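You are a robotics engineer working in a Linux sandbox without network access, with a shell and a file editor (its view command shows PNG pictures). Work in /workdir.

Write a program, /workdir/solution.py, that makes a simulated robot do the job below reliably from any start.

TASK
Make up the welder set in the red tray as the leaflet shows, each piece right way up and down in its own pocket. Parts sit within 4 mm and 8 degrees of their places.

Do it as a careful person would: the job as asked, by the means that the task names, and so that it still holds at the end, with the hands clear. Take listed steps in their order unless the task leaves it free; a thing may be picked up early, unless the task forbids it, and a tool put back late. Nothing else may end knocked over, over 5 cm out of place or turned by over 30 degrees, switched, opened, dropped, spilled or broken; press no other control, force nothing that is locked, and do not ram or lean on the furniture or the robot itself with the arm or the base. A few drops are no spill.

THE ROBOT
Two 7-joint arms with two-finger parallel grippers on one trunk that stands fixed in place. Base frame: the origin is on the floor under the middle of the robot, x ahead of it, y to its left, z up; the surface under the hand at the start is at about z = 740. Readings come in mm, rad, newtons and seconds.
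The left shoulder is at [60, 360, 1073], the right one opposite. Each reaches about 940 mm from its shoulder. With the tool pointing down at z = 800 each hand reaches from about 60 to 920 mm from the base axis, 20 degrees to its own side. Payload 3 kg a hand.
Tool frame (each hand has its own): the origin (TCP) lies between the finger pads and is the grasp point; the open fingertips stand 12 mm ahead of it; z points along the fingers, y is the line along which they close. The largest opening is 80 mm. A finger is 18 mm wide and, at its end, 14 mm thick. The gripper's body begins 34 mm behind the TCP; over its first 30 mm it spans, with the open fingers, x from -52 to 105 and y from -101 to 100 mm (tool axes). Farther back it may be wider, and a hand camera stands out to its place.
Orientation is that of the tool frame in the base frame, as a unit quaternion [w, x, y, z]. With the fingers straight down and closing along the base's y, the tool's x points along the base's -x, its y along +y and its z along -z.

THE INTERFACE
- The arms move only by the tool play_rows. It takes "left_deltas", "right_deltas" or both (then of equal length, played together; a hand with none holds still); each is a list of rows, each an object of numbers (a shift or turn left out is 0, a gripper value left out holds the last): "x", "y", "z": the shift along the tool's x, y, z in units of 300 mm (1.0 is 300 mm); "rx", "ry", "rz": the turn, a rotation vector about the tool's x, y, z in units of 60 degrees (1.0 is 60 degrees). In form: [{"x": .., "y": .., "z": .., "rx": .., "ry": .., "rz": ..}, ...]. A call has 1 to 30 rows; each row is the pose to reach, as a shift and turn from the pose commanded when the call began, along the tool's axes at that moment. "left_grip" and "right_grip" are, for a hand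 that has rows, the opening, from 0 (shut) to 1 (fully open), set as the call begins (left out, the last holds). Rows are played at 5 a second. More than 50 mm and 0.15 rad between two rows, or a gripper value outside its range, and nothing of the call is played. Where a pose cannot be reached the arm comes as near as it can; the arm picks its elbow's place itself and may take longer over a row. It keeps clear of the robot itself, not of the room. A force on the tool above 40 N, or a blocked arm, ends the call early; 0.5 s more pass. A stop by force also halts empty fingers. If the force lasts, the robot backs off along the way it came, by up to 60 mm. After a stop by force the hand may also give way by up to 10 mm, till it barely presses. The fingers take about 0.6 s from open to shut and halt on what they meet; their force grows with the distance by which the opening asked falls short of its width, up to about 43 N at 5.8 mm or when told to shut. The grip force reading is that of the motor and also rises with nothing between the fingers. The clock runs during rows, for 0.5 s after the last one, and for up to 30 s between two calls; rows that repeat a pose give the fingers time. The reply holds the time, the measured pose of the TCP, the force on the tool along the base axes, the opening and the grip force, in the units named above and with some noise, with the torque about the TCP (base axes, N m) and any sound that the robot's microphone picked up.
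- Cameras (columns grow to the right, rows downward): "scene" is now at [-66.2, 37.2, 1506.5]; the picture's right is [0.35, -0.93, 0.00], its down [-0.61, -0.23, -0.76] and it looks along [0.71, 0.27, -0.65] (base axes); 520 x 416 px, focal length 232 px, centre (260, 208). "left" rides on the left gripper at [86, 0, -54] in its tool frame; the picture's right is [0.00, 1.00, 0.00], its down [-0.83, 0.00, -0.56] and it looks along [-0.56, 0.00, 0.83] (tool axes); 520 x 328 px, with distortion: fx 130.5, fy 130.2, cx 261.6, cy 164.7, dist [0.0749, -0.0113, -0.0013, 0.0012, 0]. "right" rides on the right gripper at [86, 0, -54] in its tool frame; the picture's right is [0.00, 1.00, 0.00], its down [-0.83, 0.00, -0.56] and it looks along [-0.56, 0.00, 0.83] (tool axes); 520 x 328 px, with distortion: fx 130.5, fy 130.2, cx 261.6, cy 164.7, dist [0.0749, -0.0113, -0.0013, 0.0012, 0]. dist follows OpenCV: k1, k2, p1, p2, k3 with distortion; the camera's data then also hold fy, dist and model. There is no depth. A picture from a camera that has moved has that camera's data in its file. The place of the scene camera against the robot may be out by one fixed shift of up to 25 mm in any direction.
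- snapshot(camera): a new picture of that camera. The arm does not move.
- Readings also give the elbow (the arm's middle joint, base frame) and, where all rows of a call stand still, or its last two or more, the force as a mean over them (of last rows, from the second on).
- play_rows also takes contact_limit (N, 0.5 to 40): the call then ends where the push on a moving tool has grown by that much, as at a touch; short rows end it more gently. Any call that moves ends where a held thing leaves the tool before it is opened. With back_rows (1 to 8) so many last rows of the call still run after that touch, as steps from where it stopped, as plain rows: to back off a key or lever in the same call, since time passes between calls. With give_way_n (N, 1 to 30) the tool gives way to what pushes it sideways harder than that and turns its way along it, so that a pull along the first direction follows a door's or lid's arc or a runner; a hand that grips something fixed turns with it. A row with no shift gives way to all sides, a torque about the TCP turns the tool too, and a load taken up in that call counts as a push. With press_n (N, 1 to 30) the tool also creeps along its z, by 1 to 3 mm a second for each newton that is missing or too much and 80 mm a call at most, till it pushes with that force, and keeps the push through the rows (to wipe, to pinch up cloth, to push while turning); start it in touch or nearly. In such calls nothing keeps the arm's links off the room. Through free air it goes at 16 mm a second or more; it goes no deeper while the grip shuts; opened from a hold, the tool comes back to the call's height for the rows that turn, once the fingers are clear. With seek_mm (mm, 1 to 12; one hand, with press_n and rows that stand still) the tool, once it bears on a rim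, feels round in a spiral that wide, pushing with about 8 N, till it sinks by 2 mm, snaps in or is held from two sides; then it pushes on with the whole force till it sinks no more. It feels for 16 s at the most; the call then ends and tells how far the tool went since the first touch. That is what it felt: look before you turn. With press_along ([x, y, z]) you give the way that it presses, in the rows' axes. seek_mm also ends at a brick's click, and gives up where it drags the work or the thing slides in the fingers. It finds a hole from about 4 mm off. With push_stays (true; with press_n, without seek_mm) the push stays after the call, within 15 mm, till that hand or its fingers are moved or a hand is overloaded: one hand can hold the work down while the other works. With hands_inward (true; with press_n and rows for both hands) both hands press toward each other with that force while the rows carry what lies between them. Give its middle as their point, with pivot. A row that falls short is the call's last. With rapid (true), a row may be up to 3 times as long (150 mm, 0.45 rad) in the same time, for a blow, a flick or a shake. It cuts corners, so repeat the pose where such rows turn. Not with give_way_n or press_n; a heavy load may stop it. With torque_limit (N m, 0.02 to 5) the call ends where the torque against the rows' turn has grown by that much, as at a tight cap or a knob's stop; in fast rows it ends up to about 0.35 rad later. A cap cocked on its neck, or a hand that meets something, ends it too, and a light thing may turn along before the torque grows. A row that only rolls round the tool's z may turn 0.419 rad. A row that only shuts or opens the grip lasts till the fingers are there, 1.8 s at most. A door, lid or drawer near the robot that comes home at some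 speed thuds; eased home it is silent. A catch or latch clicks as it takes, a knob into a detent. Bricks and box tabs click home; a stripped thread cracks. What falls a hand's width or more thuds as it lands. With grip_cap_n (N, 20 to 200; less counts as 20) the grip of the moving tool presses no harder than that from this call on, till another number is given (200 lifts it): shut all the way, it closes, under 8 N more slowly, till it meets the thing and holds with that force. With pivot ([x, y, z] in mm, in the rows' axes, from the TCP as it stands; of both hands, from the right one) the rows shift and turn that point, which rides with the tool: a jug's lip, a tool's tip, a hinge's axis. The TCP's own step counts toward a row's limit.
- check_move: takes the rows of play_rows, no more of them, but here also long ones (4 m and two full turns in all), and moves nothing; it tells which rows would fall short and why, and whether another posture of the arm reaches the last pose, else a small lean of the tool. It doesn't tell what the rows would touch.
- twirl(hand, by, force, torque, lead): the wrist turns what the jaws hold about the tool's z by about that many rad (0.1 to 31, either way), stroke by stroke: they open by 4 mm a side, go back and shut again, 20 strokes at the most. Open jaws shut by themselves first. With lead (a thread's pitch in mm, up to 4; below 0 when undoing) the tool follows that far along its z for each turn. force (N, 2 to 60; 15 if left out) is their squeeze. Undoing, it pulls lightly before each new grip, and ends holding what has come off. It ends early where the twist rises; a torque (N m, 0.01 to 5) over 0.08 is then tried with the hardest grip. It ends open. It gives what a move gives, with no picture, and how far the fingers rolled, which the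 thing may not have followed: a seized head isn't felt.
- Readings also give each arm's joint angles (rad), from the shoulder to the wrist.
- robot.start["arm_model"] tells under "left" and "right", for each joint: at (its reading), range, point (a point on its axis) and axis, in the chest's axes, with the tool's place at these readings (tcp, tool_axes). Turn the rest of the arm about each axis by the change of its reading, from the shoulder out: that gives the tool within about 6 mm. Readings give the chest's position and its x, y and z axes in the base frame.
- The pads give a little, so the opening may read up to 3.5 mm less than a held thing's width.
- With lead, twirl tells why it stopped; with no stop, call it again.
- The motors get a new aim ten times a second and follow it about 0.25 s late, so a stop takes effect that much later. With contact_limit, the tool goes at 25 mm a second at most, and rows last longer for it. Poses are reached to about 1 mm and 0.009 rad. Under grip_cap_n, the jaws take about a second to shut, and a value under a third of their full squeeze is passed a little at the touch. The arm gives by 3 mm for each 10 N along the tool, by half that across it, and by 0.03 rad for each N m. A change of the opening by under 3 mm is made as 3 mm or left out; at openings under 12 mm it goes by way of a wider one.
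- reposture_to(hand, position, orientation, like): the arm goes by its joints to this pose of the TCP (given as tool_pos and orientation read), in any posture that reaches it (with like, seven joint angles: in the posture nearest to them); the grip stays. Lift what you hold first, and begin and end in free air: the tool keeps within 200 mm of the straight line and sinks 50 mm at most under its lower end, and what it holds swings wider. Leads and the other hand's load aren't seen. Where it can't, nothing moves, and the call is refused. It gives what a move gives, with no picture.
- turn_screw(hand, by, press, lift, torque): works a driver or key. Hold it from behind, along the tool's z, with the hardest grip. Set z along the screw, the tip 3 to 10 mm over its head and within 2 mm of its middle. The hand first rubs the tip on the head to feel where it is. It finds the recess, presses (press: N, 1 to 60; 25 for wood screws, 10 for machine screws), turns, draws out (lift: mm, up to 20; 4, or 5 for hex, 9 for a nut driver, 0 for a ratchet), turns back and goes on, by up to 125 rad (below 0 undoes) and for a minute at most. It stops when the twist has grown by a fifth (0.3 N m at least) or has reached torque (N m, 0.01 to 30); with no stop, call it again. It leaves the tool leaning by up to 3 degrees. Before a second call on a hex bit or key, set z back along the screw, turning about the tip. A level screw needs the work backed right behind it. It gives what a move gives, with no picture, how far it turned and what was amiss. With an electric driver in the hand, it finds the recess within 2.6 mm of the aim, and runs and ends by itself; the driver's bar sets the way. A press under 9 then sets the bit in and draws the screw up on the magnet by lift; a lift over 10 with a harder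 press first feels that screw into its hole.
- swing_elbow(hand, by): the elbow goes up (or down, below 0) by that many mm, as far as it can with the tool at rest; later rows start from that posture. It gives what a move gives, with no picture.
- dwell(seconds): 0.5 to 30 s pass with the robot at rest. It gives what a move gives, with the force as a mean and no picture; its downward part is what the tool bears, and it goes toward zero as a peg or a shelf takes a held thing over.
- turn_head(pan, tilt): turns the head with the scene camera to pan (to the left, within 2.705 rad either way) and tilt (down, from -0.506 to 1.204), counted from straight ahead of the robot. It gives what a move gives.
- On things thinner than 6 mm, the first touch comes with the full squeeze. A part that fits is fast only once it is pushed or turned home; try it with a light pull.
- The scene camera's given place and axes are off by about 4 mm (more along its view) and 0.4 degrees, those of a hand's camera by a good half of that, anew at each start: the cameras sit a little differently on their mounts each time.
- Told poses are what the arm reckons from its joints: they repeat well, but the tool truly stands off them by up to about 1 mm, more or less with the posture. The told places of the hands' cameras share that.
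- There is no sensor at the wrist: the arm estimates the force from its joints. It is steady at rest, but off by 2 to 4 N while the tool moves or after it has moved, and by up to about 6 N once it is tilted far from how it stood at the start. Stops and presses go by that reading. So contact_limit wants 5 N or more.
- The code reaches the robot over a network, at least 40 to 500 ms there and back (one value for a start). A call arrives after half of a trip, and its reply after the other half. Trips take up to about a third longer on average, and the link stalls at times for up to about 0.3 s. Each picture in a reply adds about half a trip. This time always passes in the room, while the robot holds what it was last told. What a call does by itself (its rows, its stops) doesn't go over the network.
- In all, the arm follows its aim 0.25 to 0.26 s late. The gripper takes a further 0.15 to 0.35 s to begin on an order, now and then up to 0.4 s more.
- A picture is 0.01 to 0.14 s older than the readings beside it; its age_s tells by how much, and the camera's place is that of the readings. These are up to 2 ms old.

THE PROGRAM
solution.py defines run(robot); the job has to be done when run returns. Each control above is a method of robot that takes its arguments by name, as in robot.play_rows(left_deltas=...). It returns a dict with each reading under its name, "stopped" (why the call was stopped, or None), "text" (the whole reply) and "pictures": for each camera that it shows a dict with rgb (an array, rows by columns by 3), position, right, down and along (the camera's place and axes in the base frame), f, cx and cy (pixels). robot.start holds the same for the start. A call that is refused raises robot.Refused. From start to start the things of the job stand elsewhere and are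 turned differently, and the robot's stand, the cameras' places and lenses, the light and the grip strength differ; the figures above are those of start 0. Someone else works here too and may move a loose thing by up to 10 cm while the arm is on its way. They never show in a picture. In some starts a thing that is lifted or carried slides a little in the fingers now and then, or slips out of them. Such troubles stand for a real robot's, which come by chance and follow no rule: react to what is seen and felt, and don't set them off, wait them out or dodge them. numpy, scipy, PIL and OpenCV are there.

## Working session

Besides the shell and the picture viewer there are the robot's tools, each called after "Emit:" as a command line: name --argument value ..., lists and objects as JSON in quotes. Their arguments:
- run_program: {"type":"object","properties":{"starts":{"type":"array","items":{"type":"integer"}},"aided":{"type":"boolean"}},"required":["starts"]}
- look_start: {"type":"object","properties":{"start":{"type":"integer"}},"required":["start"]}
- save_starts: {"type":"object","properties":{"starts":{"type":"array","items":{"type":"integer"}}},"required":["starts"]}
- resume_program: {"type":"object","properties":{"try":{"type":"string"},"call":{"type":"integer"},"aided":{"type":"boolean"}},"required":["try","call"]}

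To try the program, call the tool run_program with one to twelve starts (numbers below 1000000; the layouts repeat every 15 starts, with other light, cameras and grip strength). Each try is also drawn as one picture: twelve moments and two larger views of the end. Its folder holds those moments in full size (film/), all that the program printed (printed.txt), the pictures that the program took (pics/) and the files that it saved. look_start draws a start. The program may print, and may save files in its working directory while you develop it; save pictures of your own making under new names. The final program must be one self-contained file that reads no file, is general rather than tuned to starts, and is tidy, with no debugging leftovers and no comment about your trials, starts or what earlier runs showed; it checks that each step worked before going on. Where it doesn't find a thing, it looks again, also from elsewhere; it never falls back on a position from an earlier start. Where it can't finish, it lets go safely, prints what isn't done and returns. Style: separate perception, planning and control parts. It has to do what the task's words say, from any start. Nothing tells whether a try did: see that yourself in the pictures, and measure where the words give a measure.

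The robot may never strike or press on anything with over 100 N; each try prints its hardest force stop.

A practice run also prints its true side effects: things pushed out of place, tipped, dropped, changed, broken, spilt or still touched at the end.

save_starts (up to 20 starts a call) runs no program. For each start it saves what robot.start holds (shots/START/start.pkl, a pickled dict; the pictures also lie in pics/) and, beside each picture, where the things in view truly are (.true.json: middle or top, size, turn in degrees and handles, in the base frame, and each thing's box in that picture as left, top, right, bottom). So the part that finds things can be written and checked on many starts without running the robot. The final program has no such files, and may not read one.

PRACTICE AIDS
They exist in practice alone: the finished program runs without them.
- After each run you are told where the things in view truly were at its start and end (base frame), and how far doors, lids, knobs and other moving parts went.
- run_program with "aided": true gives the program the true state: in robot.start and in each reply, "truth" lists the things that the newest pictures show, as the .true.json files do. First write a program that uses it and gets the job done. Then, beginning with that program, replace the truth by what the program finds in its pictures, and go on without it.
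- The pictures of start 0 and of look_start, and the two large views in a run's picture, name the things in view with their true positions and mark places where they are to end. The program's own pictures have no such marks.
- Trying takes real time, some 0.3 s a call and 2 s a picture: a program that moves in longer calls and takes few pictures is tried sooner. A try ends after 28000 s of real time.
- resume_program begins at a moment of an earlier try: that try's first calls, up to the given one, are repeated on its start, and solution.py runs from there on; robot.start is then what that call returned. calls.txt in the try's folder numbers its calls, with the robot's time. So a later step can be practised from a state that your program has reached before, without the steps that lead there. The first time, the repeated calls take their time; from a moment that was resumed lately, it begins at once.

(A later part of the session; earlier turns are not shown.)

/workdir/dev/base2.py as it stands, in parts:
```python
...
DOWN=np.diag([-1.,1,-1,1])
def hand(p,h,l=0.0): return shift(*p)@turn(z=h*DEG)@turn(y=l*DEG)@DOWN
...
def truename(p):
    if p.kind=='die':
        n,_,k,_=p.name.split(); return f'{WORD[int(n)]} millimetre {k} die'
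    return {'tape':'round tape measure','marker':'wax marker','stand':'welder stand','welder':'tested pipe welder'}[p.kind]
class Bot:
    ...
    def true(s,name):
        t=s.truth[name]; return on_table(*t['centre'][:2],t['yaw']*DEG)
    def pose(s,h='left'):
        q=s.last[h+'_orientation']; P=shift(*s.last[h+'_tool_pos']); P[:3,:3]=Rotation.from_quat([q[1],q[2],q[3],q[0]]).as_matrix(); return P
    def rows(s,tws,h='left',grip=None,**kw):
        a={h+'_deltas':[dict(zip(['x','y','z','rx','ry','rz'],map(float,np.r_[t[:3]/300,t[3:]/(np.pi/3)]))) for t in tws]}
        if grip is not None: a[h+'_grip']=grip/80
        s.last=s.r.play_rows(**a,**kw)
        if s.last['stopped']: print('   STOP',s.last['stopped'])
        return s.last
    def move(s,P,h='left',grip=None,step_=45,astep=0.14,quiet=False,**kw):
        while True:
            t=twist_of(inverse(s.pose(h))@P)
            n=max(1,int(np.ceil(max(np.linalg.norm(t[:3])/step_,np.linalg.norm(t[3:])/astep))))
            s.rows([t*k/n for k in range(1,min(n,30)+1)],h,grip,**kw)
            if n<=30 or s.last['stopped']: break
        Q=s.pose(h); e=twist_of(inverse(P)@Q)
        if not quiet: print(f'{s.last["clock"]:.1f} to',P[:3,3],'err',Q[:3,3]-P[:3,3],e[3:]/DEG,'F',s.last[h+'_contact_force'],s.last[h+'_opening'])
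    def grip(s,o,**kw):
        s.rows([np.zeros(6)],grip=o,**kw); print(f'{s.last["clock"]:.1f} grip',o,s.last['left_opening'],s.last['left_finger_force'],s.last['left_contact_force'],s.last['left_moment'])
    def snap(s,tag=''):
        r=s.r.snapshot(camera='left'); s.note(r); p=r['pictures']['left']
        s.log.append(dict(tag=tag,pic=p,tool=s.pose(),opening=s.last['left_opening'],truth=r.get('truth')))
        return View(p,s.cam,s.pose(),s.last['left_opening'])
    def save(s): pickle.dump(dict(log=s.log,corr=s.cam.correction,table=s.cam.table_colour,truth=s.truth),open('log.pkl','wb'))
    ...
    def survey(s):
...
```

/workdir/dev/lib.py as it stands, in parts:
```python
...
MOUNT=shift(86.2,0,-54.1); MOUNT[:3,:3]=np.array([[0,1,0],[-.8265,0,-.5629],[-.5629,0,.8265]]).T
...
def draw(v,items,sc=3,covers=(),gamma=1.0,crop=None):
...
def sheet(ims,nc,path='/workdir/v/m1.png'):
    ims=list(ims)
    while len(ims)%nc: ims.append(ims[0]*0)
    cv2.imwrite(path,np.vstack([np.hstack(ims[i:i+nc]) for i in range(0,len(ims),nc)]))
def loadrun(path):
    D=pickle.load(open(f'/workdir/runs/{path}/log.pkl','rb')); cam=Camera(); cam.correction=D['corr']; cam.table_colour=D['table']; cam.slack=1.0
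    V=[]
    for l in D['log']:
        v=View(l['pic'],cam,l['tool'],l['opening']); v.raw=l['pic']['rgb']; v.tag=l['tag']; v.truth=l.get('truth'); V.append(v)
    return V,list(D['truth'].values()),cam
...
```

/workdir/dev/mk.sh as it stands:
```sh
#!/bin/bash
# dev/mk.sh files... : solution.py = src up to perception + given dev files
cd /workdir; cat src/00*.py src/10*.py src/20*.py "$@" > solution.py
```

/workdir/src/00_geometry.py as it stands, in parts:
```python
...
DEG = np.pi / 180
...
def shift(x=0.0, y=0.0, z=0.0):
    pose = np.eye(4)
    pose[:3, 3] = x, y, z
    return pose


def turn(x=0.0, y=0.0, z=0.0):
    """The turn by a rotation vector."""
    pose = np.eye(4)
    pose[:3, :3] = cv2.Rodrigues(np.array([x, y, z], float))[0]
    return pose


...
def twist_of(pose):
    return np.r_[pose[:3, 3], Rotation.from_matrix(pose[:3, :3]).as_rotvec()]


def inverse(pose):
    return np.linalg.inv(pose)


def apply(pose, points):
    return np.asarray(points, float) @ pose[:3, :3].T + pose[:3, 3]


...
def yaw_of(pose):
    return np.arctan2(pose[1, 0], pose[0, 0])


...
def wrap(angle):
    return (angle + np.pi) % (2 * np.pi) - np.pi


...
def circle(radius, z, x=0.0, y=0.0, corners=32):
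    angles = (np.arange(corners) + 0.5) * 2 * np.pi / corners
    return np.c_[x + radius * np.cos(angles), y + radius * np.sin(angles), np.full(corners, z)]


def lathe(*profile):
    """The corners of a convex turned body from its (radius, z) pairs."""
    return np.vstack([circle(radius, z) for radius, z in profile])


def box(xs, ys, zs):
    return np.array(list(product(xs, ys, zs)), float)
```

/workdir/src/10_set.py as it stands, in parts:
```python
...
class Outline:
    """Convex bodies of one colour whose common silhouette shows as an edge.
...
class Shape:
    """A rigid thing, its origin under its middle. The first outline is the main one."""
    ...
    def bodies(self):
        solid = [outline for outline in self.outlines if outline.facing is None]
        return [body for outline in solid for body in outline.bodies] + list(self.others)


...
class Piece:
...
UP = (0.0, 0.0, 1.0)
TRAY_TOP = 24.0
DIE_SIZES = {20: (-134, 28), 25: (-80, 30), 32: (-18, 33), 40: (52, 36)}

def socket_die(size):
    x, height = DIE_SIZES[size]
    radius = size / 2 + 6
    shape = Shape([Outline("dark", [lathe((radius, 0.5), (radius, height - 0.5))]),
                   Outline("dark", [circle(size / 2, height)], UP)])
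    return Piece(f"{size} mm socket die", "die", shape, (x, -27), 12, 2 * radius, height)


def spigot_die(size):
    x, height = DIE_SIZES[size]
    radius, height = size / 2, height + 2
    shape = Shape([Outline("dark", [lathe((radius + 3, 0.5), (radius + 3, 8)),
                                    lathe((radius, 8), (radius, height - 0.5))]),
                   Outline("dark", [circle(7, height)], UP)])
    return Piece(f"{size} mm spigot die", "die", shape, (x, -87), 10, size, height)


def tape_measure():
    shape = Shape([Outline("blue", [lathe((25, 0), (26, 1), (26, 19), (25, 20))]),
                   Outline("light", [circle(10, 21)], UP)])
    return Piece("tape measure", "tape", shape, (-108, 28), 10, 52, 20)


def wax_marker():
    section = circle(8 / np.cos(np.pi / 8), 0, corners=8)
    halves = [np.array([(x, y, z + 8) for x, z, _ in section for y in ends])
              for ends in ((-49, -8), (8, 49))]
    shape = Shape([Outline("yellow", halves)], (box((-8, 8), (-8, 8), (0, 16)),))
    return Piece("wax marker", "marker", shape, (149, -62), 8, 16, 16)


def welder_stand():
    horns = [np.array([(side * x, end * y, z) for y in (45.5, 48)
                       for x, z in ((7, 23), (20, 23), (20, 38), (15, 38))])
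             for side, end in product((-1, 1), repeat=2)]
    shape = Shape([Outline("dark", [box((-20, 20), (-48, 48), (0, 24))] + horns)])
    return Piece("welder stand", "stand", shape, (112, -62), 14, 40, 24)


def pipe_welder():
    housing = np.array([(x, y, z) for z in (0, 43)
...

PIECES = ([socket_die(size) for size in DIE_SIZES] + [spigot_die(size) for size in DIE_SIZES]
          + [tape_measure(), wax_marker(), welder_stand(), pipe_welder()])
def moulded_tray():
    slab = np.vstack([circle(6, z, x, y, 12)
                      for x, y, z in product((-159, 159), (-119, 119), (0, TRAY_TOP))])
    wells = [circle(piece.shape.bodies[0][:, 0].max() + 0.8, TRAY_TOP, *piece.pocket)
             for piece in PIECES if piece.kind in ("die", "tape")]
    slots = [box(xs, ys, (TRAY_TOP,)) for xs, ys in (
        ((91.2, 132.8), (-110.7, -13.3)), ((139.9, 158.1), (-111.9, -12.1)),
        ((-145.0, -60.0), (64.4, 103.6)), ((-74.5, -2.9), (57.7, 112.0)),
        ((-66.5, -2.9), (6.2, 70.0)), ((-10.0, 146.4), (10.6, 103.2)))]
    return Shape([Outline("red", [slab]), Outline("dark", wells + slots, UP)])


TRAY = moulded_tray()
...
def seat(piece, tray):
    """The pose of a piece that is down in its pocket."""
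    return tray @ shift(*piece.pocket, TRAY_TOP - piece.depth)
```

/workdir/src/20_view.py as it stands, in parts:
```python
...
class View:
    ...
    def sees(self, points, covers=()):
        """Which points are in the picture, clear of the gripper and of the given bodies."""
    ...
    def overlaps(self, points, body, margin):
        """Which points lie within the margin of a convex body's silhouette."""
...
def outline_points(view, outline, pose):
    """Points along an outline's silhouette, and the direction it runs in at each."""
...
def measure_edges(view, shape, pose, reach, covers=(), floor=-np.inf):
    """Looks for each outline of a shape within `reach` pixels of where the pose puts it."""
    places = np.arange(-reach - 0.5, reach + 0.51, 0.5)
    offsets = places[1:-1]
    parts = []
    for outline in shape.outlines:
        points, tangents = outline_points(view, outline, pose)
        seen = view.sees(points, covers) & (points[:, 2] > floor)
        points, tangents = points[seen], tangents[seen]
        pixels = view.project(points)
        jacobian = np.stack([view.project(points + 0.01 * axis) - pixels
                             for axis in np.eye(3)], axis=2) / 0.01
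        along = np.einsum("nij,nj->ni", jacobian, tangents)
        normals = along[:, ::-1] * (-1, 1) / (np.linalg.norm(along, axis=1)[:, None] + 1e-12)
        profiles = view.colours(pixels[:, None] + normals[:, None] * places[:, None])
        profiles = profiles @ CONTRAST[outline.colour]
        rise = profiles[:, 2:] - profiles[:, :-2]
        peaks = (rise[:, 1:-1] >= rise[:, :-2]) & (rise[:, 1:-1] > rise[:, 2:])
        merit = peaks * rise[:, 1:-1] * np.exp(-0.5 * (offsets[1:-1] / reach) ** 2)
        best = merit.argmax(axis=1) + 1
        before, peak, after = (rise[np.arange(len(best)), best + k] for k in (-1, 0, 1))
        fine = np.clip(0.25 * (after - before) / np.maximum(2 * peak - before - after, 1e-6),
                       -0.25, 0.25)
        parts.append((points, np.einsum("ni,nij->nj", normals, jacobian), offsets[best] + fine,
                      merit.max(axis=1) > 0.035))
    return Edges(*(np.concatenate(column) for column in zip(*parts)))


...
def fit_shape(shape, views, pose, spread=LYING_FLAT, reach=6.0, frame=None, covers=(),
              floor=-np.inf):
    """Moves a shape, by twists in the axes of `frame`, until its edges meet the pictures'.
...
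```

View /workdir/v/m1.png

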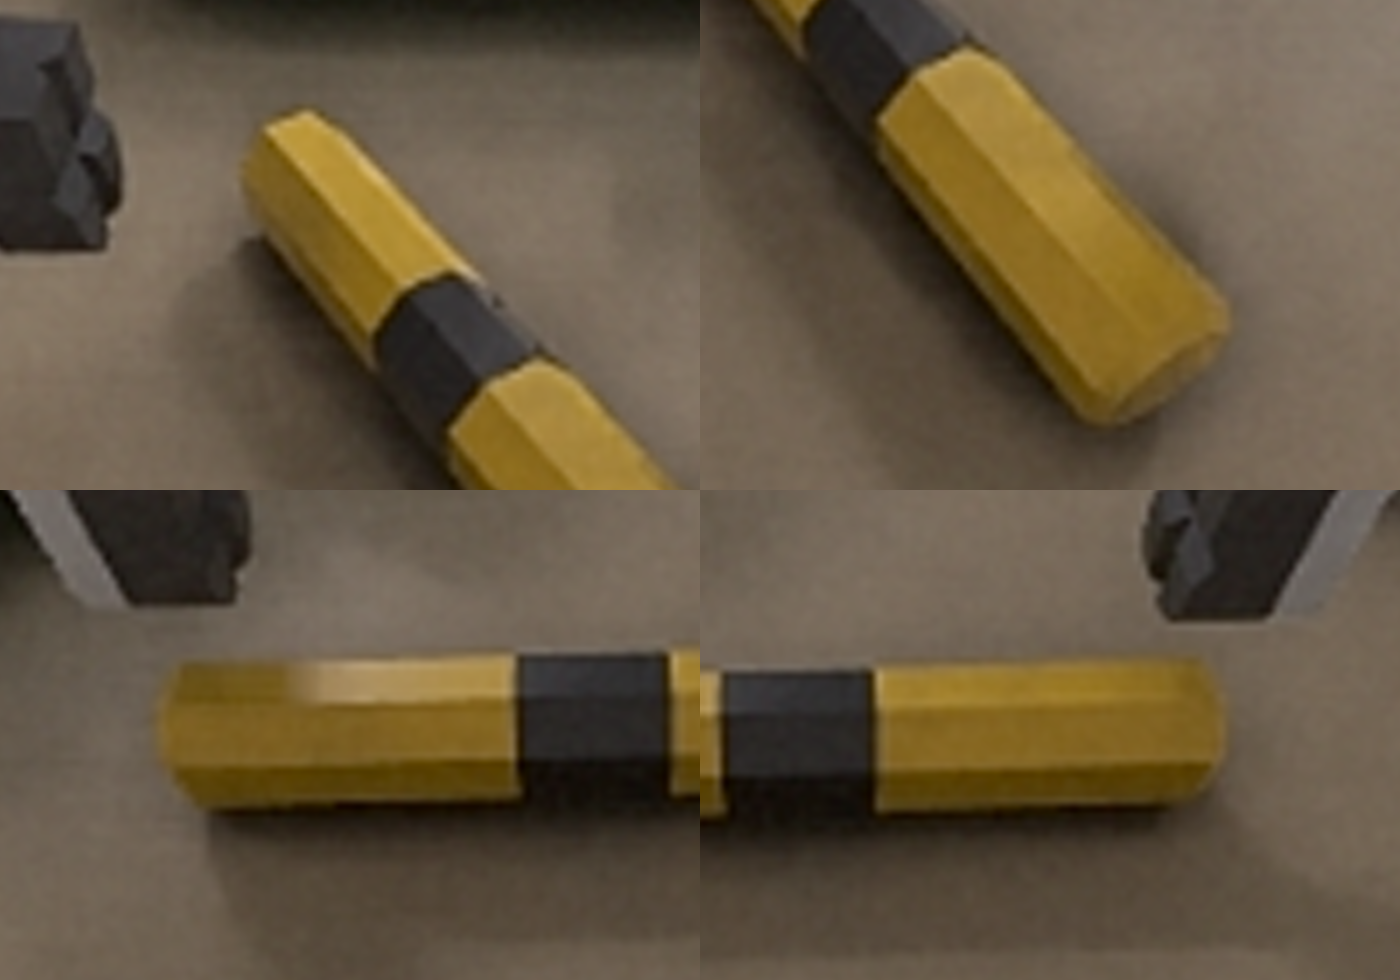

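```bash
cd /workdir && python3 - <<'E'
s=open('src/10_set.py').read()
a=s.index('def socket_die'); b=s.index('PIECES = (')
new='''def socket_die(size):
    x, height = DIE_SIZES[size]
    radius = size / 2 + 6
    cup = lathe((radius - 0.4, 0), (radius, height - 1), (radius - 1, height))
    shape = Shape([Outline("dark", [cup]), Outline("dark", [circle(size / 2 + 1, height)], UP)])
    return Piece(f"{size} mm socket die", "die", shape, (x, -27), 12, 2 * radius, height)


def spigot_die(size):
    x, height = DIE_SIZES[size]
    radius, height = size / 2, height + 2
    flange = lathe((radius + 3, 0.3), (radius + 3, 8))
    plug = lathe((radius, 8), (radius - 0.4, height - 1), (radius - 1.2, height))
    shape = Shape([Outline("dark", [flange, plug]), Outline("dark", [circle(6.7, height)], UP)])
    return Piece(f"{size} mm spigot die", "die", shape, (x, -87), 10, size, height)


def tape_measure():
    case = lathe((24.7, 0), (26, 2), (26, 20), (25.3, 22))
    shape = Shape([Outline("blue", [case]), Outline("light", [circle(10.3, 22)], UP)])
    return Piece("tape measure", "tape", shape, (-108, 28), 10, 52, 22)


def wax_marker():
    section = circle(8 / np.cos(np.pi / 8), 0, corners=8)

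    def length(*profile):
        return np.array([(x * scale, y, z * scale + 8) for x, z, _ in section
                         for y, scale in profile])

    ends = [length((end * 9.3, 1), (end * 47.3, 1), (end * 49, 0.8)) for end in (-1, 1)]
    shape = Shape([Outline("yellow", ends)], (length((-8, 0.9), (8, 0.9)),))
    return Piece("wax marker", "marker", shape, (149, -62), 8, 16, 16)


def welder_stand():
    horns = [np.array([(side * x, end * y, z) for y in (45.5, 48)
                       for x, z in ((5.6, 22), (19.7, 22), (19.6, 38), (14.2, 38))])
             for side, end in product((-1, 1), repeat=2)]
    trough = box((-19.8, 19.8), (-48, 48), (0, 22.4))
    return Piece("welder stand", "stand", Shape([Outline("dark", [trough] + horns)]),
                 (112, -62), 14, 40, 22)


def pipe_welder():
    housing = np.array([(x, y, z) for z in (0.3, 42)
                        for x, y in ((-52.6, -45.7), (-5.5, -46.6), (-5.5, 51.9), (-52.6, 49.5))])
    foot = box((-55.7, -46.5), (-51.9, 0.4), (0.3, 42))
    handle = np.array([(x, y + 24.8, z + 21)
                       for radius, x in ((17.3, -6), (17.3, 108), (13.8, 116.4), (7.8, 120.4))
                       for y, z, _ in circle(radius, 0, corners=16)])
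    blade = np.array([(x, 24.6 + side * y, z) for z in (12, 30) for side in (-1, 1)
                      for x, y in ((-144.6, 10), (-142.6, 14.6), (-138, 16.5), (-73, 18.4))])
    screws = [circle(3.7, 42, x, y, 12) for x, y in ((-26, 46.1), (-40.2, -39.9), (-11.2, -40.8))]
    bores = [circle(4, 30, x, 24.6, 12) for x in (-128.8, -102.9)]
    dial = circle(11.6, 43.1, -25.7, -3.6)
    knob = box((-29.5, -22), (-14, 7), (43, 56))
    collar = box((-73, -52), (3, 46), (3, 39))
    grille = box((-61, -55), (-50, 0), (0, 39))
    cord = box((8, 135), (-47, -12), (0, 34))
    lead = box((121, 144.5), (-30, 29), (10, 26))
    shape = Shape([Outline("green", [housing, foot, handle]), Outline("light", [blade]),
                   Outline("hole", screws + bores + [dial], UP)],
                  (knob, collar, grille, cord, lead))
    return Piece("pipe welder", "welder", shape, (0.7, 59.1), 16, 50, 42)


'''
s=s[:a]+new+s[b:]
s=s.replace('''    wells = [circle(piece.shape.bodies[0][:, 0].max() + 0.8, TRAY_TOP, *piece.pocket)''','''    wells = [circle(np.hypot(*piece.shape.bodies[0].T[:2]).max() + 0.8, TRAY_TOP, *piece.pocket)''')
open('src/10_set.py','w').write(s)
s=open('src/20_view.py').read()
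s=s.replace('''        points, tangents = outline_points(view, outline, pose)
        seen = view.sees(points, covers) & (points[:, 2] > floor)''','''        points, tangents = outline_points(view, outline, pose)
        seen = view.sees(points, covers) & (points[:, 2] > floor)
        for body in shape.others:
            seen[seen] = ~view.overlaps(points[seen], apply(pose, body), 0.0)''')
open('src/20_view.py','w').write(s)
E
cat > dev/e6.py <<'E'
def servo(b,P,n=3):
    for _ in range(n):
        b.move(P)
        e=twist_of(inverse(P)@b.pose())
        if np.linalg.norm(e[:2])<.25 and np.linalg.norm(e[3:])<.004: break
def goto(b,p,h,grip=None):
    # unwrapped heading move in <=120 degree legs
    p0=b.pose()[:3,3]; n=int(np.ceil(abs(h-b.h)/120+1e-6))
    for k in range(1,n+1): b.move(hand(p0+(np.array(p)-p0)*k/n,b.h+(h-b.h)*k/n),grip=grip,quiet=True)
    b.h=h
def run(robot):
    b=Bot(robot); b.survey(); b.h=0; tray=b.tray; ty=yaw_of(tray)/DEG
    tz=tray[2,3]
    placed=[]
    try:
        for i,piece in enumerate(PIECES):
            print('=====',piece.name)
            po=shift(z=tz-740)@b.true(truename(piece)); c=po[:3,3]
            rad=np.degrees(np.arctan2(c[1]-360,c[0]-60))
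            y=yaw_of(po)/DEG
            # closing direction = heading+90
            if piece.kind in('die','tape'): h=0; hp=ty+90 if 4<=i<8 else ty
            else:
                h=(y+90-rad+135)%180-135+rad; hp=ty+90
                if piece.kind=='welder': h=y+90; hp=ty+90
            tip={'marker':4,'stand':10,'welder':22}.get(piece.kind,piece.depth+2)
            gp=apply(po,[-33,-10,0]) if piece.kind=='welder' else c
            u=np.array([np.cos(h*DEG),np.sin(h*DEG),0])
            P=b.pose(); b.move(shift(0,0,850-P[2,3])@P,quiet=True)
            goto(b,[gp[0],gp[1],850],h,grip=80)
            b.move(hand([gp[0],gp[1],tz+piece.top+35],h),quiet=True)
            v=b.snap('hover '+piece.name); f=fit_shape(piece.shape,[v],po,reach=8); print('fit',f.pose[:3,3]-c,f.score,f.count)
            if f.score<.4: print('skip'); continue
            po=f.pose; gp=apply(po,[-33,-10,0]) if piece.kind=='welder' else po[:3,3]
            if piece.kind in('marker','stand','welder'): h=h+np.degrees(wrap(yaw_of(po)-y*DEG)); b.h=h
            G=hand([gp[0],gp[1],tz+tip+12],h)
            b.move(shift(z=piece.top-tip+5)@G,grip=min(80,piece.width+22))
            b.move(G,contact_limit=8)
            b.grip(0)
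            held=inverse(b.pose())@po
            inhand=lambda v: fit_shape(piece.shape,[v],b.pose()@held,spread=np.array([5,1,3,.02,.1,.03]),reach=5,frame=b.pose())
            v=b.snap('closed '+piece.name); f=inhand(v); print('closed',twist_of(inverse(b.pose())@f.pose@inverse(held))*[1,1,1,57,57,57],f.score,f.count)
            b.move(shift(z=70)@G); b.rows([np.zeros(6)]*3); print('lifted',b.last['left_contact_force'],b.last['left_moment'],b.last['left_opening'])
            S=seat(piece,tray)
            if piece.kind in('die','tape'): Q=hand(S[:3,3],hp); Q[:3,3]-=Q[:3,:3]@held[:3,3]
            else:
                Q=S@inverse(held)
                if abs(wrap(yaw_of(Q@DOWN)-hp*DEG))>1.5: S=S@turn(z=np.pi); Q=S@inverse(held)
            goto(b,[Q[0,3],Q[1,3],b.pose()[2,3]],hp)
            b.move(shift(z=piece.depth+8)@Q)
            v=b.snap('over '+piece.name); f=inhand(v); print('over',twist_of(inverse(b.pose())@f.pose@inverse(held))*[1,1,1,57,57,57],f.score,f.count)
            ft=fit_shape(TRAY,[v],tray,covers=[apply(f.pose,x) for x in piece.shape.bodies]+placed,reach=4); print('tray',twist_of(inverse(tray)@ft.pose)*[1,1,1,57,57,57],ft.score,ft.count)
            held=inverse(b.pose())@f.pose; S2=ft.pose@inverse(tray)@S
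            if piece.kind in('die','tape'): Q=hand(S2[:3,3],hp); Q[:3,3]-=Q[:3,:3]@held[:3,3]
            else: Q=S2@inverse(held)
            servo(b,shift(z=piece.depth+3)@Q)
            b.move(shift(z=-6)@Q,contact_limit=7)
            b.rows([np.zeros(6)]*3)
            print('bottom above table',(b.pose()@held)[:3,3]-S2[:3,3]+[0,0,S2[2,3]-tz],b.last['left_contact_force'],'tip',b.pose()[2,3]-12-tz)
            b.snap('in '+piece.name)
            b.grip(b.last['left_opening']+9)
            b.move(shift(z=50)@b.pose(),quiet=True)
            v=b.snap('after '+piece.name); f=fit_shape(piece.shape,[v],S2,spread=np.array([3,3,5,0,0,.03]),floor=tz+24); print('after',twist_of(inverse(S2)@f.pose)*[1,1,1,57,57,57],f.score,f.count)
            placed+=[apply(S2,x) for x in piece.shape.bodies]
        b.move(shift(z=60)@b.pose(),grip=80); b.snap('end')
    finally: b.save()
E
dev/mk.sh dev/base2.py dev/e6.py; python3 -c "import solution"
```

```text
(no output)
```

Emit:
run_program --starts '[13]' --aided true

```text
start 13: the program ran to its end; ended at 368 s after 285 calls; force stops 0; side effects: none; picture: runs/009_start13/film.png
truly, at the start (base frame, mm): moulded set tray middle [555.0, 380.0, 752.0], turned -86.0 degrees; twenty millimetre socket die middle [719.0, -38.0, 754.0], turned -110.0 degrees; twenty millimetre spigot die middle [329.0, 269.0, 755.0], turned 1.0 degrees; twenty-five millimetre socket die middle [678.0, 150.0, 755.0], turned -149.0 degrees; twenty-five millimetre spigot die middle [599.0, -27.0, 756.0], turned -67.0 degrees; thirty-two millimetre socket die middle [653.0, 46.0, 756.0], turned 163.0 degrees; thirty-two millimetre spigot die middle [448.0, 63.0, 757.0], turned -127.0 degrees; forty millimetre socket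 die middle [443.0, -24.0, 758.0], turned -87.0 degrees; forty millimetre spigot die middle [527.0, 93.0, 759.0], turned 41.0 degrees; tested pipe welder middle [620.0, 630.0, 768.0], turned 0.0 degrees; welder stand middle [533.0, 798.0, 759.0], turned 163.0 degrees; wax marker middle [666.0, 768.0, 748.0], turned 36.0 degrees; round tape measure middle [401.0, 647.0, 751.0], turned 126.0 degrees; ceramic spacer middle [500.0, -95.0, 752.0], turned -90.0 degrees; ceramic spacer middle [552.0, -95.0, 752.0], turned -90.0 degrees; short spacer middle [605.0, -80.0, 747.0], turned -90.0 degrees
truly, at the end (base frame, mm): moulded set tray middle [555.0, 380.0, 752.0], turned -86.0 degrees; twenty millimetre socket die middle [518.0, 513.0, 766.0], turned 165.0 degrees; twenty millimetre spigot die middle [458.0, 506.0, 769.0], turned 5.0 degrees; twenty-five millimetre socket die middle [522.0, 458.0, 767.0], turned 127.0 degrees; twenty-five millimetre spigot die middle [461.0, 453.0, 770.0], turned -61.0 degrees; thirty-two millimetre socket die middle [527.0, 397.0, 768.0], turned 79.0 degrees; thirty-two millimetre spigot die middle [466.0, 392.0, 771.0], turned -118.0 degrees; forty millimetre socket die middle [533.0, 327.0, 770.0], turned -173.0 degrees; forty millimetre spigot die middle [472.0, 321.0, 773.0], turned 46.0 degrees; tested pipe welder middle [612.0, 383.0, 792.0], turned -86.0 degrees; welder stand middle [500.0, 265.0, 783.0], turned 95.0 degrees; wax marker middle [666.0, 768.0, 748.0], turned 36.0 degrees; round tape measure middle [574.0, 490.0, 765.0], turned 40.0 degrees; leaflet middle [879.0, 343.0, 873.0], turned -90.0 degrees; mounting flange middle [515.0, -655.0, 747.0], turned -90.0 degrees; heat shield middle [510.0, -225.0, 747.0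], turned -90.0 degrees
48995516 125
tray [-1.05 -0.57  0.   -0.    0.    0.11] 0.8048184109429084 137
330.3 to [498.11 264.4  790.43] err [ 0.89 -0.4  -0.33] [0.41 0.19 0.03] F [0.7, -0.2, -2.1] 39.7
331.2 to [498.11 264.4  790.43] err [ 0.09 -0.6   0.07] [-0.26 -0.3   0.03] F [2.7, -0.6, -3.0] 39.7
332.2 to [498.11 264.4  790.43] err [-0.21  1.1  -0.63] [-0.06  0.28  0.03] F [1.3, -0.3, -3.6] 39.7
   STOP stopped in row 1 (left hand): the force on the tool changed by as much as was asked; the commanded pose now lies on the row's line, as far along as the tool got
333.6 to [498.11 264.4  767.43] err [ 0.09  0.6  18.67] [-0.06  0.28  0.03] F [2.6, -1.7, -0.1] 39.7
bottom above table [-0.13  0.72 22.66] [3.0, -1.4, 0.1] tip 34.09431660986411
336.9 grip 48.7 48.7 0.0 [2.6, -0.6, 0.1] [-0.05, 0.28, 0.1]
after [ 0.9   0.68 12.39 -0.   -0.    0.11] 0.7369663354777307 107
===== pipe welder
fit [-0.36 -0.22  0.  ] 0.8196356606304109 258
345.5 to [586.62 619.84 799.01] err [-0.12 -0.84 -0.11] [-0.   -0.16 -0.25] F [2.3, 1.7, -1.0] 71.6
347.3 to [586.62 619.84 774.01] err [-0.02  0.56  0.49] [ 0.24 -0.08 -0.09] F [0.1, -2.9, 2.8] 71.6
349.2 grip 0 58.3 38.1 [1.8, -0.2, 3.3] [-0.12, 0.31, 0.17]
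closed [-0.64 -1.23  0.84  0.04  0.01 -0.06] 0.6856655314032356 194
350.9 to [586.62 619.84 844.01] err [-0.22 -0.44 -0.91] [-0.32  0.16 -0.01] F [1.1, -0.9, -6.3] 58.3
lifted [2.3, -1.4, -5.2] [-0.02, 0.39, -0.06] 58.3
356.3 to [601.98 415.38 806.4 ] err [-0.48 -0.68 -0.2 ] [-0.04 -0.22  0.28] F [1.7, -2.1, -5.8] 58.3
over [-1.9  -0.84  0.22  0.18  0.03 -0.08] 0.6703897094957944 167
tray [ 0.22 -0.35  0.   -0.   -0.    0.17] 0.6921315619676651 157
357.8 to [599.58 415.96 801.61] err [ 0.32 -0.06 -0.01] [-0.22  0.25 -0.09] F [2.5, -1.1, -4.3] 58.3
358.9 to [599.58 415.96 801.61] err [0.42 0.04 0.19] [-0.22  0.25 -0.09] F [2.7, -1.1, -4.5] 58.3
359.9 to [599.58 415.96 801.61] err [-0.68  0.64 -0.51] [0.48 0.04 0.37] F [0.8, 2.1, -4.4] 58.3
   STOP stopped in row 1 (left hand): the force on the tool changed by as much as was asked; the commanded pose now lies on the row's line, as far along as the tool got
361.2 to [599.58 415.96 776.61] err [-0.28  0.54 22.29] [ 0.71 -0.06  0.48] F [2.0, 2.6, -6.4] 58.3
bottom above table [-0.32  0.04 24.61] [2.1, 1.5, -4.1] tip 46.89431660986406
364.7 grip 67.3 67.3 0.1 [1.1, -0.3, 0.5] [-0.02, 0.1, -0.04]
after [-0.46 -1.19 -2.08  0.    0.    1.03] 0.11075814537812911 181
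367.6 to [599.1 416.7 908.6] err [ 0.1 -0.2  0.4] [-0.11 -0.    0.  ] F [1.1, -0.9, 0.0] 80.0
```

```bash
cd /workdir && sed 's/STOP stopped in row.*/STOP/' runs/009_start13/printed.txt | cut -c1-150 | grep -v "^closed\|^lifted" | head -150
```

```text
corr [-0.06 -2.4  -2.37 -0.06  0.1   0.34] tray [554.75 379.23 740.01] -85.60375866063885
===== 20 mm socket die
fit [ 0.79 -0.67  0.  ] 0.9220394473708659 88
44.3 to [719.79 -38.67 785.01] err [ 0.01 -0.33  0.49] [ 0.46 -0.11  0.  ] F [2.0, 0.1, 0.3] 53.9
45.8 to [719.79 -38.67 766.01] err [ 0.21  0.27 -0.01] [-0.11  0.11  0.  ] F [0.6, -0.7, -0.6] 53.9
47.4 grip 0 30.7 37.9 [0.8, -0.8, -0.5] [0.0, 0.11, 0.19]
49.1 to [719.79 -38.67 836.01] err [ 0.01 -0.13  0.69] [-0.11  0.11  0.  ] F [2.1, 0.5, 0.2] 30.7
55.1 to [517.79 510.63 798.  ] err [ 0.41 -0.53 -0.2 ] [ 0.24  0.09 -0.39] F [1.1, -0.5, -1.0] 30.7
over [-0.74  0.11  1.05 -0.1  -0.6   0.1 ] 0.7669264148195979 77
tray [ 0.12  0.3  -0.    0.    0.    0.07] 0.8943504522996233 360
56.6 to [517.69 511.48 794.05] err [-0.09  0.52 -0.25] [0.16 0.01 0.1 ] F [0.7, -1.7, 0.8] 30.7
57.5 to [517.69 511.48 794.05] err [-0.39  0.52 -0.45] [-0.31 -0.34  0.1 ] F [1.7, -1.0, -0.5] 30.7
58.6 to [517.69 511.48 794.05] err [ 0.31 -0.28  0.55] [0.32 0.01 0.1 ] F [2.0, 1.3, -1.8] 30.7
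   STOP
60.4 to [517.69 511.48 773.05] err [0.21 0.02 4.75] [-0.17  0.16  0.1 ] F [1.3, -0.5, -0.1] 30.7
bottom above table [ 0.38  0.1  10.75] [1.2, -0.6, -0.3] tip 25.79431660986404
63.8 grip 39.7 39.7 0.1 [1.4, -0.6, -0.2] [-0.02, 0.23, 0.16]
after [-1.04  0.61  0.08 -0.    0.   -0.03] 0.9028910202630042 61
===== 25 mm socket die
fit [ 0.01 -0.38  0.  ] 0.8312580397692437 102
74.1 to [678.01 149.62 787.01] err [ 0.29  0.08 -0.61] [-0.23  0.23  0.46] F [1.0, 0.4, -1.4] 58.6
75.7 to [678.01 149.62 766.01] err [-0.21 -0.32 -0.01] [-0.34  0.23 -0.11] F [1.4, -2.0, -0.5] 58.6
77.7 grip 0 36.5 37.8 [1.5, 0.0, -2.1] [0.01, 0.21, 0.03]
79.2 to [678.01 149.62 836.01] err [ 0.09  0.08 -0.61] [ 0.11  0.11 -0.11] F [-0.7, -1.0, -2.0] 36.5
84.8 to [521.69 457.24 798.  ] err [ 0.81  0.36 -0.3 ] [-0.08  0.08 -0.22] F [0.8, 1.1, -1.6] 36.5
over [-1.62 -0.3   0.62 -0.12 -0.59 -0.08] 0.8377734148564923 92
tray [-0.04 -0.25  0.    0.   -0.    0.03] 0.7839194539634329 505
86.2 to [521.49 459.14 793.62] err [-0.39 -0.04  0.18] [0.32 0.01 0.26] F [3.0, -0.5, -0.5] 36.5
87.3 to [521.49 459.14 793.62] err [ 0.11 -0.14 -0.32] [-0.08  0.08  0.26] F [2.1, -0.9, -1.2] 36.5
88.2 to [521.49 459.14 793.62] err [ 0.11 -0.24 -0.52] [-0.08  0.08 -0.22] F [2.7, -1.2, -0.8] 36.5
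   STOP
89.5 to [521.49 459.14 772.62] err [ 0.11  0.06 16.28] [-0.08  0.08 -0.22] F [2.4, -0.5, -0.4] 36.5
bottom above table [ 0.15  0.1  22.28] [2.4, -0.8, -0.4] tip 36.89431660986406
92.7 grip 45.5 45.5 0.0 [2.5, -0.3, -0.3] [-0.06, 0.33, 0.1]
after [-0.08  0.72 -0.29  0.    0.    0.04] 0.8950015642796831 68
===== 32 mm socket die
fit [-0.21 -0.8   0.  ] 0.852287556610396 123
101.5 to [652.79  45.2  790.01] err [-0.89  0.1  -0.31] [-0.11 -0.11  0.11] F [1.6, 0.1, -1.4] 66.1
103.2 to [652.79  45.2  766.01] err [0.01 0.5  0.19] [-0.11 -0.11  0.11] F [2.5, -0.8, -0.6] 66.1
105.1 grip 0 42.9 37.9 [1.1, -1.0, -1.2] [0.03, 0.2, 0.08]
106.8 to [652.79  45.2  836.01] err [-0.49  0.2  -0.61] [ 0.11  0.11 -0.11] F [2.8, 0.1, -3.0] 42.9
112.2 to [526.72 394.72 798.4 ] err [0.18 0.18 0.5 ] [-0.58  0.22 -0.22] F [1.7, 0.3, -1.3] 42.9
over [-1.8   0.13  0.88  0.1  -0.48  0.01] 0.6692426139188359 113
tray [ 0.18 -0.13 -0.    0.   -0.    0.05] 0.8290379790263313 563
113.5 to [526.36 396.5  794.29] err [ 1.04  0.6  -0.29] [ 0.41 -0.07  0.1 ] F [1.7, 1.2, -1.4] 42.9
114.5 to [526.36 396.5  794.29] err [-0.56 -0.2  -0.19] [-0.08  0.08  0.1 ] F [2.2, 1.7, -0.9] 42.9
115.5 to [526.36 396.5  794.29] err [-0.56 -0.2   0.51] [-0.08  0.08  0.1 ] F [1.9, 0.8, -1.3] 42.9
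   STOP
117.3 to [526.36 396.5  773.29] err [0.54 0.2  4.81] [-0.08  0.08  0.1 ] F [0.7, -0.4, 0.6] 42.6
bottom above table [ 0.68  0.24 10.81] [0.8, -0.7, 0.3] tip 26.09431660986411
120.5 grip 51.6 51.6 0.0 [1.8, -0.5, 0.0] [0.0, 0.25, 0.14]
after [-1.13  0.92 -0.16  0.    0.    0.06] 0.8975797966416053 89
===== 40 mm socket die
fit [-0.18 -1.09  0.  ] 0.8055314339845905 145
129.1 to [442.82 -25.09 793.01] err [ 0.28  0.39 -0.51] [ 0.11 -0.34  0.11] F [-0.2, -0.7, -0.8] 73.7
131.0 to [442.82 -25.09 766.01] err [0.68 0.59 0.29] [-0.23  0.34  0.  ] F [2.9, -1.2, 0.4] 73.7
132.8 grip 0 51.9 38.1 [1.9, -0.7, 1.1] [0.08, 0.28, 0.01]
134.5 to [442.82 -25.09 836.01] err [ 0.28  0.19 -0.11] [ 0.23  0.   -0.11] F [3.1, 0.6, -1.4] 51.9
139.8 to [532.27 325.12 798.3 ] err [1.03 0.28 0.7 ] [-0.25  0.23  0.26] F [3.7, 1.3, -2.1] 51.9
over [-1.08 -0.38  0.43  0.08 -0.22 -0.18] 0.7259294984196284 139
tray [-0.32 -0.09  0.    0.    0.    0.03] 0.7994089750732841 373
141.4 to [532.51 326.62 793.73] err [-0.21 -0.92 -0.13] [-0.25  0.07  0.18] F [1.4, -1.3, -1.7] 51.9
142.4 to [532.51 326.62 793.73] err [-0.21  0.38  0.57] [ 0.32  0.01 -0.39] F [2.2, -1.7, -1.2] 51.9
143.4 to [532.51 326.62 793.73] err [-0.31  0.08 -0.03] [ 0.18 -0.48  0.18] F [2.6, 0.3, -1.5] 51.9
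   STOP
145.1 to [532.51 326.62 772.73] err [-0.11 -0.32  5.67] [-0.25  0.07  0.26] F [2.8, -0.9, -0.1] 51.9
bottom above table [-0.   -0.28 11.66] [2.9, -0.8, -0.3] tip 26.394316609864063
148.3 grip 60.9 60.9 0.0 [3.0, -0.8, 0.0] [0.07, 0.28, 0.11]
after [-0.76  0.72  0.33 -0.   -0.   -0.11] 0.8096853947832697 108
===== 20 mm spigot die
fit [ 0.51 -0.13  0.  ] 0.7570977621615391 64
157.9 to [329.51 268.87 787.01] err [-0.51 -0.17  0.29] [ 0.11 -0.11  0.46] F [1.1, 0.4, -1.2] 41.8
159.6 to [329.51 268.87 764.01] err [ 0.59  0.03 -0.71] [-0.46  0.11 -0.11] F [1.8, -1.4, -0.7] 41.8
161.5 grip 0 18.6 38.3 [1.7, -1.4, -0.6] [0.11, 0.12, 0.15]
163.1 to [329.51 268.87 834.01] err [0.19 0.13 0.19] [ 0.   -0.11 -0.11] F [2.8, -1.0, -1.2] 18.6
167.8 to [458.15 506.42 795.3 ] err [-0.05 -0.92 -1.2 ] [0.   0.   0.04] F [2.5, -0.3, -2.4] 18.6
over [ 0.49  0.13  0.56 -0.53  1.74  0.06] 0.4006516604807949 46
tray [-0.2   0.16  0.    0.   -0.    0.08] 0.9031356152242896 289
169.3 to [459.34 506.23 790.83] err [0.06 0.07 0.87] [-0.    0.11  0.04] F [1.1, -2.4, 1.8] 18.6
   STOP
171.0 to [459.34 506.23 771.83] err [0.26 0.17 5.37] [0.   0.   0.04] F [-1.6, -1.2, 1.5] 18.6
bottom above table [ 0.26  0.17 13.37] [-1.4, -1.4, 0.7] tip 25.19431660986413
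174.2 grip 27.6 27.5 0.0 [-1.3, -1.3, 0.8] [0.08, -0.11, 0.15]
after [ 0.67  0.75 -0.16 -0.    0.    0.  ] 0.5732543770023377 37
===== 25 mm spigot die
fit [-0.42 -0.67  0.  ] 0.7928752199685096 71
183.1 to [598.58 -27.67 789.01] err [-0.38  1.07 -0.71] [ 0.23 -0.11  0.34] F [1.2, -1.5, 1.0] 47.0
184.9 to [598.58 -27.67 764.01] err [-0.28 -0.13 -0.21] [ 0.23  0.   -0.11] F [1.7, -0.4, 0.2] 47.0
186.3 grip 0 24.4 38.0 [0.8, 0.1, -1.0] [-0.06, 0.16, 0.07]
187.9 to [598.58 -27.67 834.01] err [ 0.02 -0.63 -0.01] [-0.11 -0.11 -0.11] F [0.9, -2.1, 0.1] 24.4
193.5 to [461.3  452.25 795.8 ] err [ 0.5   0.85 -0.5 ] [-0.23  0.11 -0.19] F [0.9, -0.1, -0.4] 24.1
over [-1.54 -1.01  0.73 -0.16 -0.58  0.  ] 0.41013763693222244 56
tray [-0.18  0.14  0.    0.    0.    0.02] 0.9029963258454236 361
194.9 to [459.55 453.21 791.52] err [ 0.15 -0.11  0.28] [-0.23  0.11 -0.19] F [2.3, 1.0, -0.9] 24.1
195.9 to [459.55 453.21 791.52] err [-0.55 -0.51  0.08] [0.34 0.01 0.27] F [2.7, -0.4, -0.3] 24.1
196.9 to [459.55 453.21 791.52] err [ 1.25 -0.21  0.18] [-0.23  0.11 -0.3 ] F [1.9, 0.6, 1.2] 24.1
   STOP
198.3 to [459.55 453.21 772.52] err [ 0.35 -0.11 14.28] [-0.35  0.1  -0.19] F [3.5, 0.0, -0.9] 24.1
bottom above table [ 0.3  -0.1  22.28] [2.7, -0.5, -1.7] tip 34.79431660986404
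201.7 grip 33.1 33.1 0.1 [2.5, -0.3, -1.5] [-0.03, 0.33, -0.05]
after [-0.02  0.93 -1.96 -0.   -0.   -0.  ] 0.8178031347268305 38
===== 32 mm spigot die
fit [ 0.16 -0.46  0.  ] 0.7375513624438107 80
210.2 to [448.16  62.54 792.01] err [-0.56 -0.64  0.29] [-0.34 -0.11  0.34] F [1.8, -1.3, -0.5] 53.9
212.1 to [448.16  62.54 764.01] err [ 0.34  0.26 -0.51] [ 0.11 -0.23  0.23] F [1.6, -0.9, 1.6] 53.9
214.2 grip 0 31.6 37.6 [1.6, -2.3, 0.7] [0.15, 0.12, 0.15]
215.8 to [448.16  62.54 834.01] err [ 0.64  0.36 -0.41] [-0.23  0.23 -0.11] F [1.2, -0.6, -1.1] 31.6
220.6 to [467.03 390.24 795.9 ] err [ 0.37 -0.24 -0.6 ] [0.11 0.   0.15] F [3.0, -1.5, -0.6] 31.6
over [-2.82 -0.4   1.2  -0.09 -1.32 -0.04] 0.38010028997851714 66
tray [-0.42 -0.02  0.    0.    0.    0.09] 0.9102152326439021 399
222.1 to [463.57 390.63 792.1 ] err [-0.27 -0.03  0.4 ] [ 0.    0.   -0.42] F [1.5, -1.4, -0.1] 31.6
223.2 to [463.57 390.63 792.1 ] err [0.83 0.07 0.1 ] [0.   0.   0.15] F [1.8, -0.9, 0.8] 31.6
224.2 to [463.57 390.63 792.1 ] err [-0.27 -0.03 -0.2 ] [0.11 0.   0.15] F [1.9, -1.1, -1.7] 31.6
   STOP
225.5 to [463.57 390.63 773.1 ] err [ 0.03 -0.13 14.  ] [0.11 0.   0.15] F [1.2, -0.5, -0.9] 31.6
bottom above table [ 0.03 -0.14 22.  ] [1.2, -0.6, -1.0] tip 35.09431660986411
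228.9 grip 40.6 40.6 0.0 [1.0, -0.7, -1.1] [0.01, 0.14, 0.12]
after [-0.74 -0.7  -1.06  0.   -0.   -0.  ] 0.2593106402787571 44
===== 40 mm spigot die
fit [ 0.18 -0.48  0.  ] 0.7503973600883331 91
236.5 to [527.18  92.52 795.01] err [0.12 0.28 0.59] [ 0.46 -0.11 -0.11] F [3.0, 0.9, -0.8] 62.1
238.6 to [527.18  92.52 764.01] err [-0.28 -0.42 -0.71] [-0.23 -0.34  0.  ] F [2.6, 0.1, 0.5] 62.1
240.5 grip 0 39.4 37.6 [2.2, -0.1, 0.3] [-0.1, 0.27, 0.2]
242.1 to [527.18  92.52 834.01] err [0.92 0.58 0.79] [-0.11  0.23  0.11] F [1.7, 0.8, -0.5] 39.4
246.6 to [471.78 320.32 795.5 ] err [-0.48 -0.22 -0.7 ] [-0.23 -0.01 -0.19] F [2.6, -0.5, -2.2] 39.4
over [ 1.32 -0.69 -1.24 -0.69 -2.48 -0.05] 0.38250876956123336 80
tray [-0.13  0.06  0.    0.    0.    0.03] 0.9074866436749909 301
248.1 to [472.12 320.84 789.23] err [ 1.48 -0.14  0.47] [ 0.35 -0.1  -0.08] F [2.0, -0.8, -0.3] 39.4
249.1 to [472.12 320.84 789.23] err [-0.52  0.26 -0.63] [-0.23 -0.01  0.38] F [2.4, -1.6, -1.2] 39.4
250.1 to [472.12 320.84 789.23] err [-0.02 -0.94  0.17] [-0.23 -0.01 -0.08] F [2.2, 1.5, -3.1] 39.4
   STOP
251.8 to [472.12 320.84 770.23] err [0.08 0.46 7.37] [ 0.44  0.36 -0.19] F [2.8, 1.5, -1.3] 39.4
bottom above table [-0.04  0.28 15.37] [2.5, 1.4, -1.1] tip 25.59431660986411
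254.9 grip 48.4 48.4 0.1 [2.6, 1.2, -1.1] [-0.23, 0.31, 0.15]
after [ 0.26  1.36 -0.88  0.    0.    0.06] 0.48318459013039816 54
===== tape measure
fit [ 0.15 -0.82  0.  ] 0.7459089851494959 109
263.7 to [401.15 646.18 779.01] err [ 0.05 -0.18 -0.21] [ 0.46  0.11 -0.11] F [2.1, 1.6, 0.1] 73.9
265.1 to [401.15 646.18 764.01] err [-0.25  0.12 -0.01] [-0.11 -0.11  0.  ] F [2.0, -1.0, -2.0] 73.9
267.0 grip 0 50.8 37.8 [1.9, -1.1, -2.0] [-0.03, 0.23, 0.22]
268.7 to [401.15 646.18 834.01] err [-0.05  0.02 -0.21] [-0.11  0.23  0.46] F [1.8, 2.7, -1.4] 50.8
273.9 to [574.68 489.38 796.1 ] err [-1.18  0.52  1.1 ] [ 0.09 -0.24  0.18] F [1.8, -0.2, -0.1] 50.8
over [-0.62  0.06  1.1   0.01 -0.16 -0.  ] 0.8091670571165541 101
tray [-0.31 -0.18  0.    0.   -0.    0.08] 0.7968115930671318 264
275.5 to [574.21 490.39 792.19] err [-0.01 -0.49 -1.09] [0.4  0.26 0.26] F [0.9, 0.8, -0.5] 50.8
276.6 to [574.21 490.39 792.19] err [ 0.39 -0.09  0.21] [-0.16 -0.17 -0.39] F [2.9, -1.3, -0.4] 50.8
277.5 to [574.21 490.39 792.19] err [0.09 0.91 0.21] [-0.09  0.24  0.18] F [3.9, 0.5, 0.8] 50.8
   STOP
279.3 to [574.21 490.39 773.19] err [ 0.09 -0.99  4.81] [-0.24 -0.09  0.1 ] F [2.8, 0.4, -0.8] 50.8
bottom above table [-0.1  -0.02 12.71] [1.1, -0.4, -1.6] tip 25.894316609864063
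```

View /workdir/runs/009_start13/film.png

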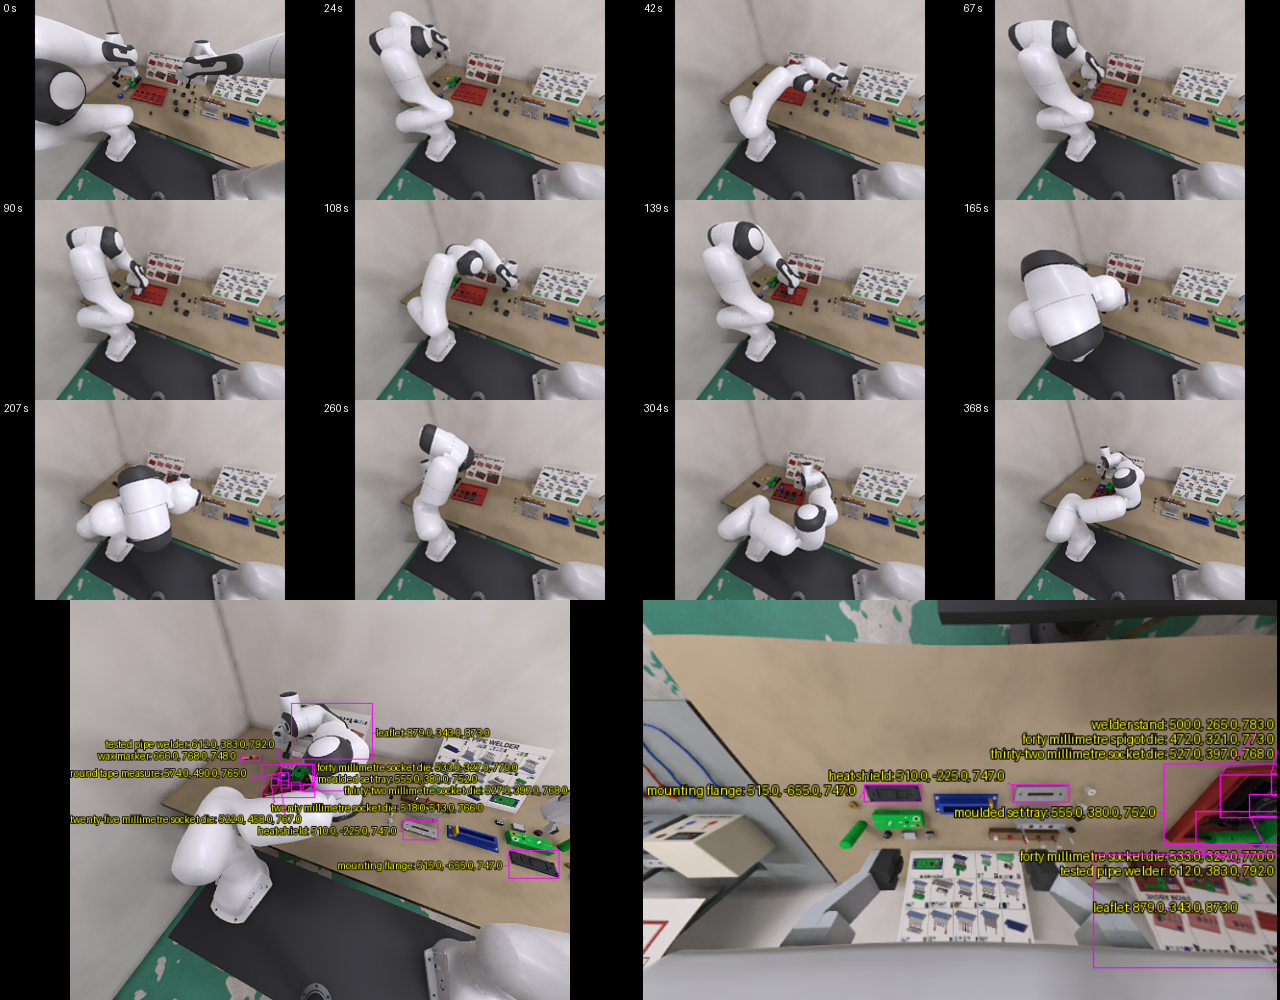

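```bash
cd /workdir && python3 - <<'E'
exec(open('/workdir/dev/lib.py').read())
V,T,cam=loadrun('009_start13')
ims=[]
for v in V:
    if v.tag.startswith('over') and any(k in v.tag for k in ('25 mm so','32 mm sp','20 mm sp','tape','stand','pipe')):
        ims.append(draw(v,[],2,gamma=.7,crop=(apply(v.tool,[0,0,10]),260,170)))
sheet(ims,3)
# mount steadiness
M=np.array([twist_of(inverse(MOUNT)@inverse(v.tool)@v.told) for v in V])*[1,1,1,57.3,57.3,57.3]
print(M.mean(0),M.std(0))
D=pickle.load(open('runs/009_start13/log.pkl','rb')); print({k:v for k,v in D['log'][10]['pic'].items() if k!='rgb'})
E
```

```text
[-0.25  0.72  0.2   0.03 -0.05 -0.02] [0.37 0.29 0.29 0.07 0.06 0.05]
{'position': array([634.4, -39.2, 820.5]), 'right': array([0., 1., 0.]), 'down': array([ 0.83, -0.  ,  0.56]), 'along': array([ 0.56,  0.  , -0.83]), 'f': 130.5, 'cx': 261.6, 'cy': 164.7, 'fy': 130.2, 'dist': array([ 0.07, -0.01, -0.  ,  0.  ,  0.  ]), 'model': 'radial', 'age_s': 0.112}
```

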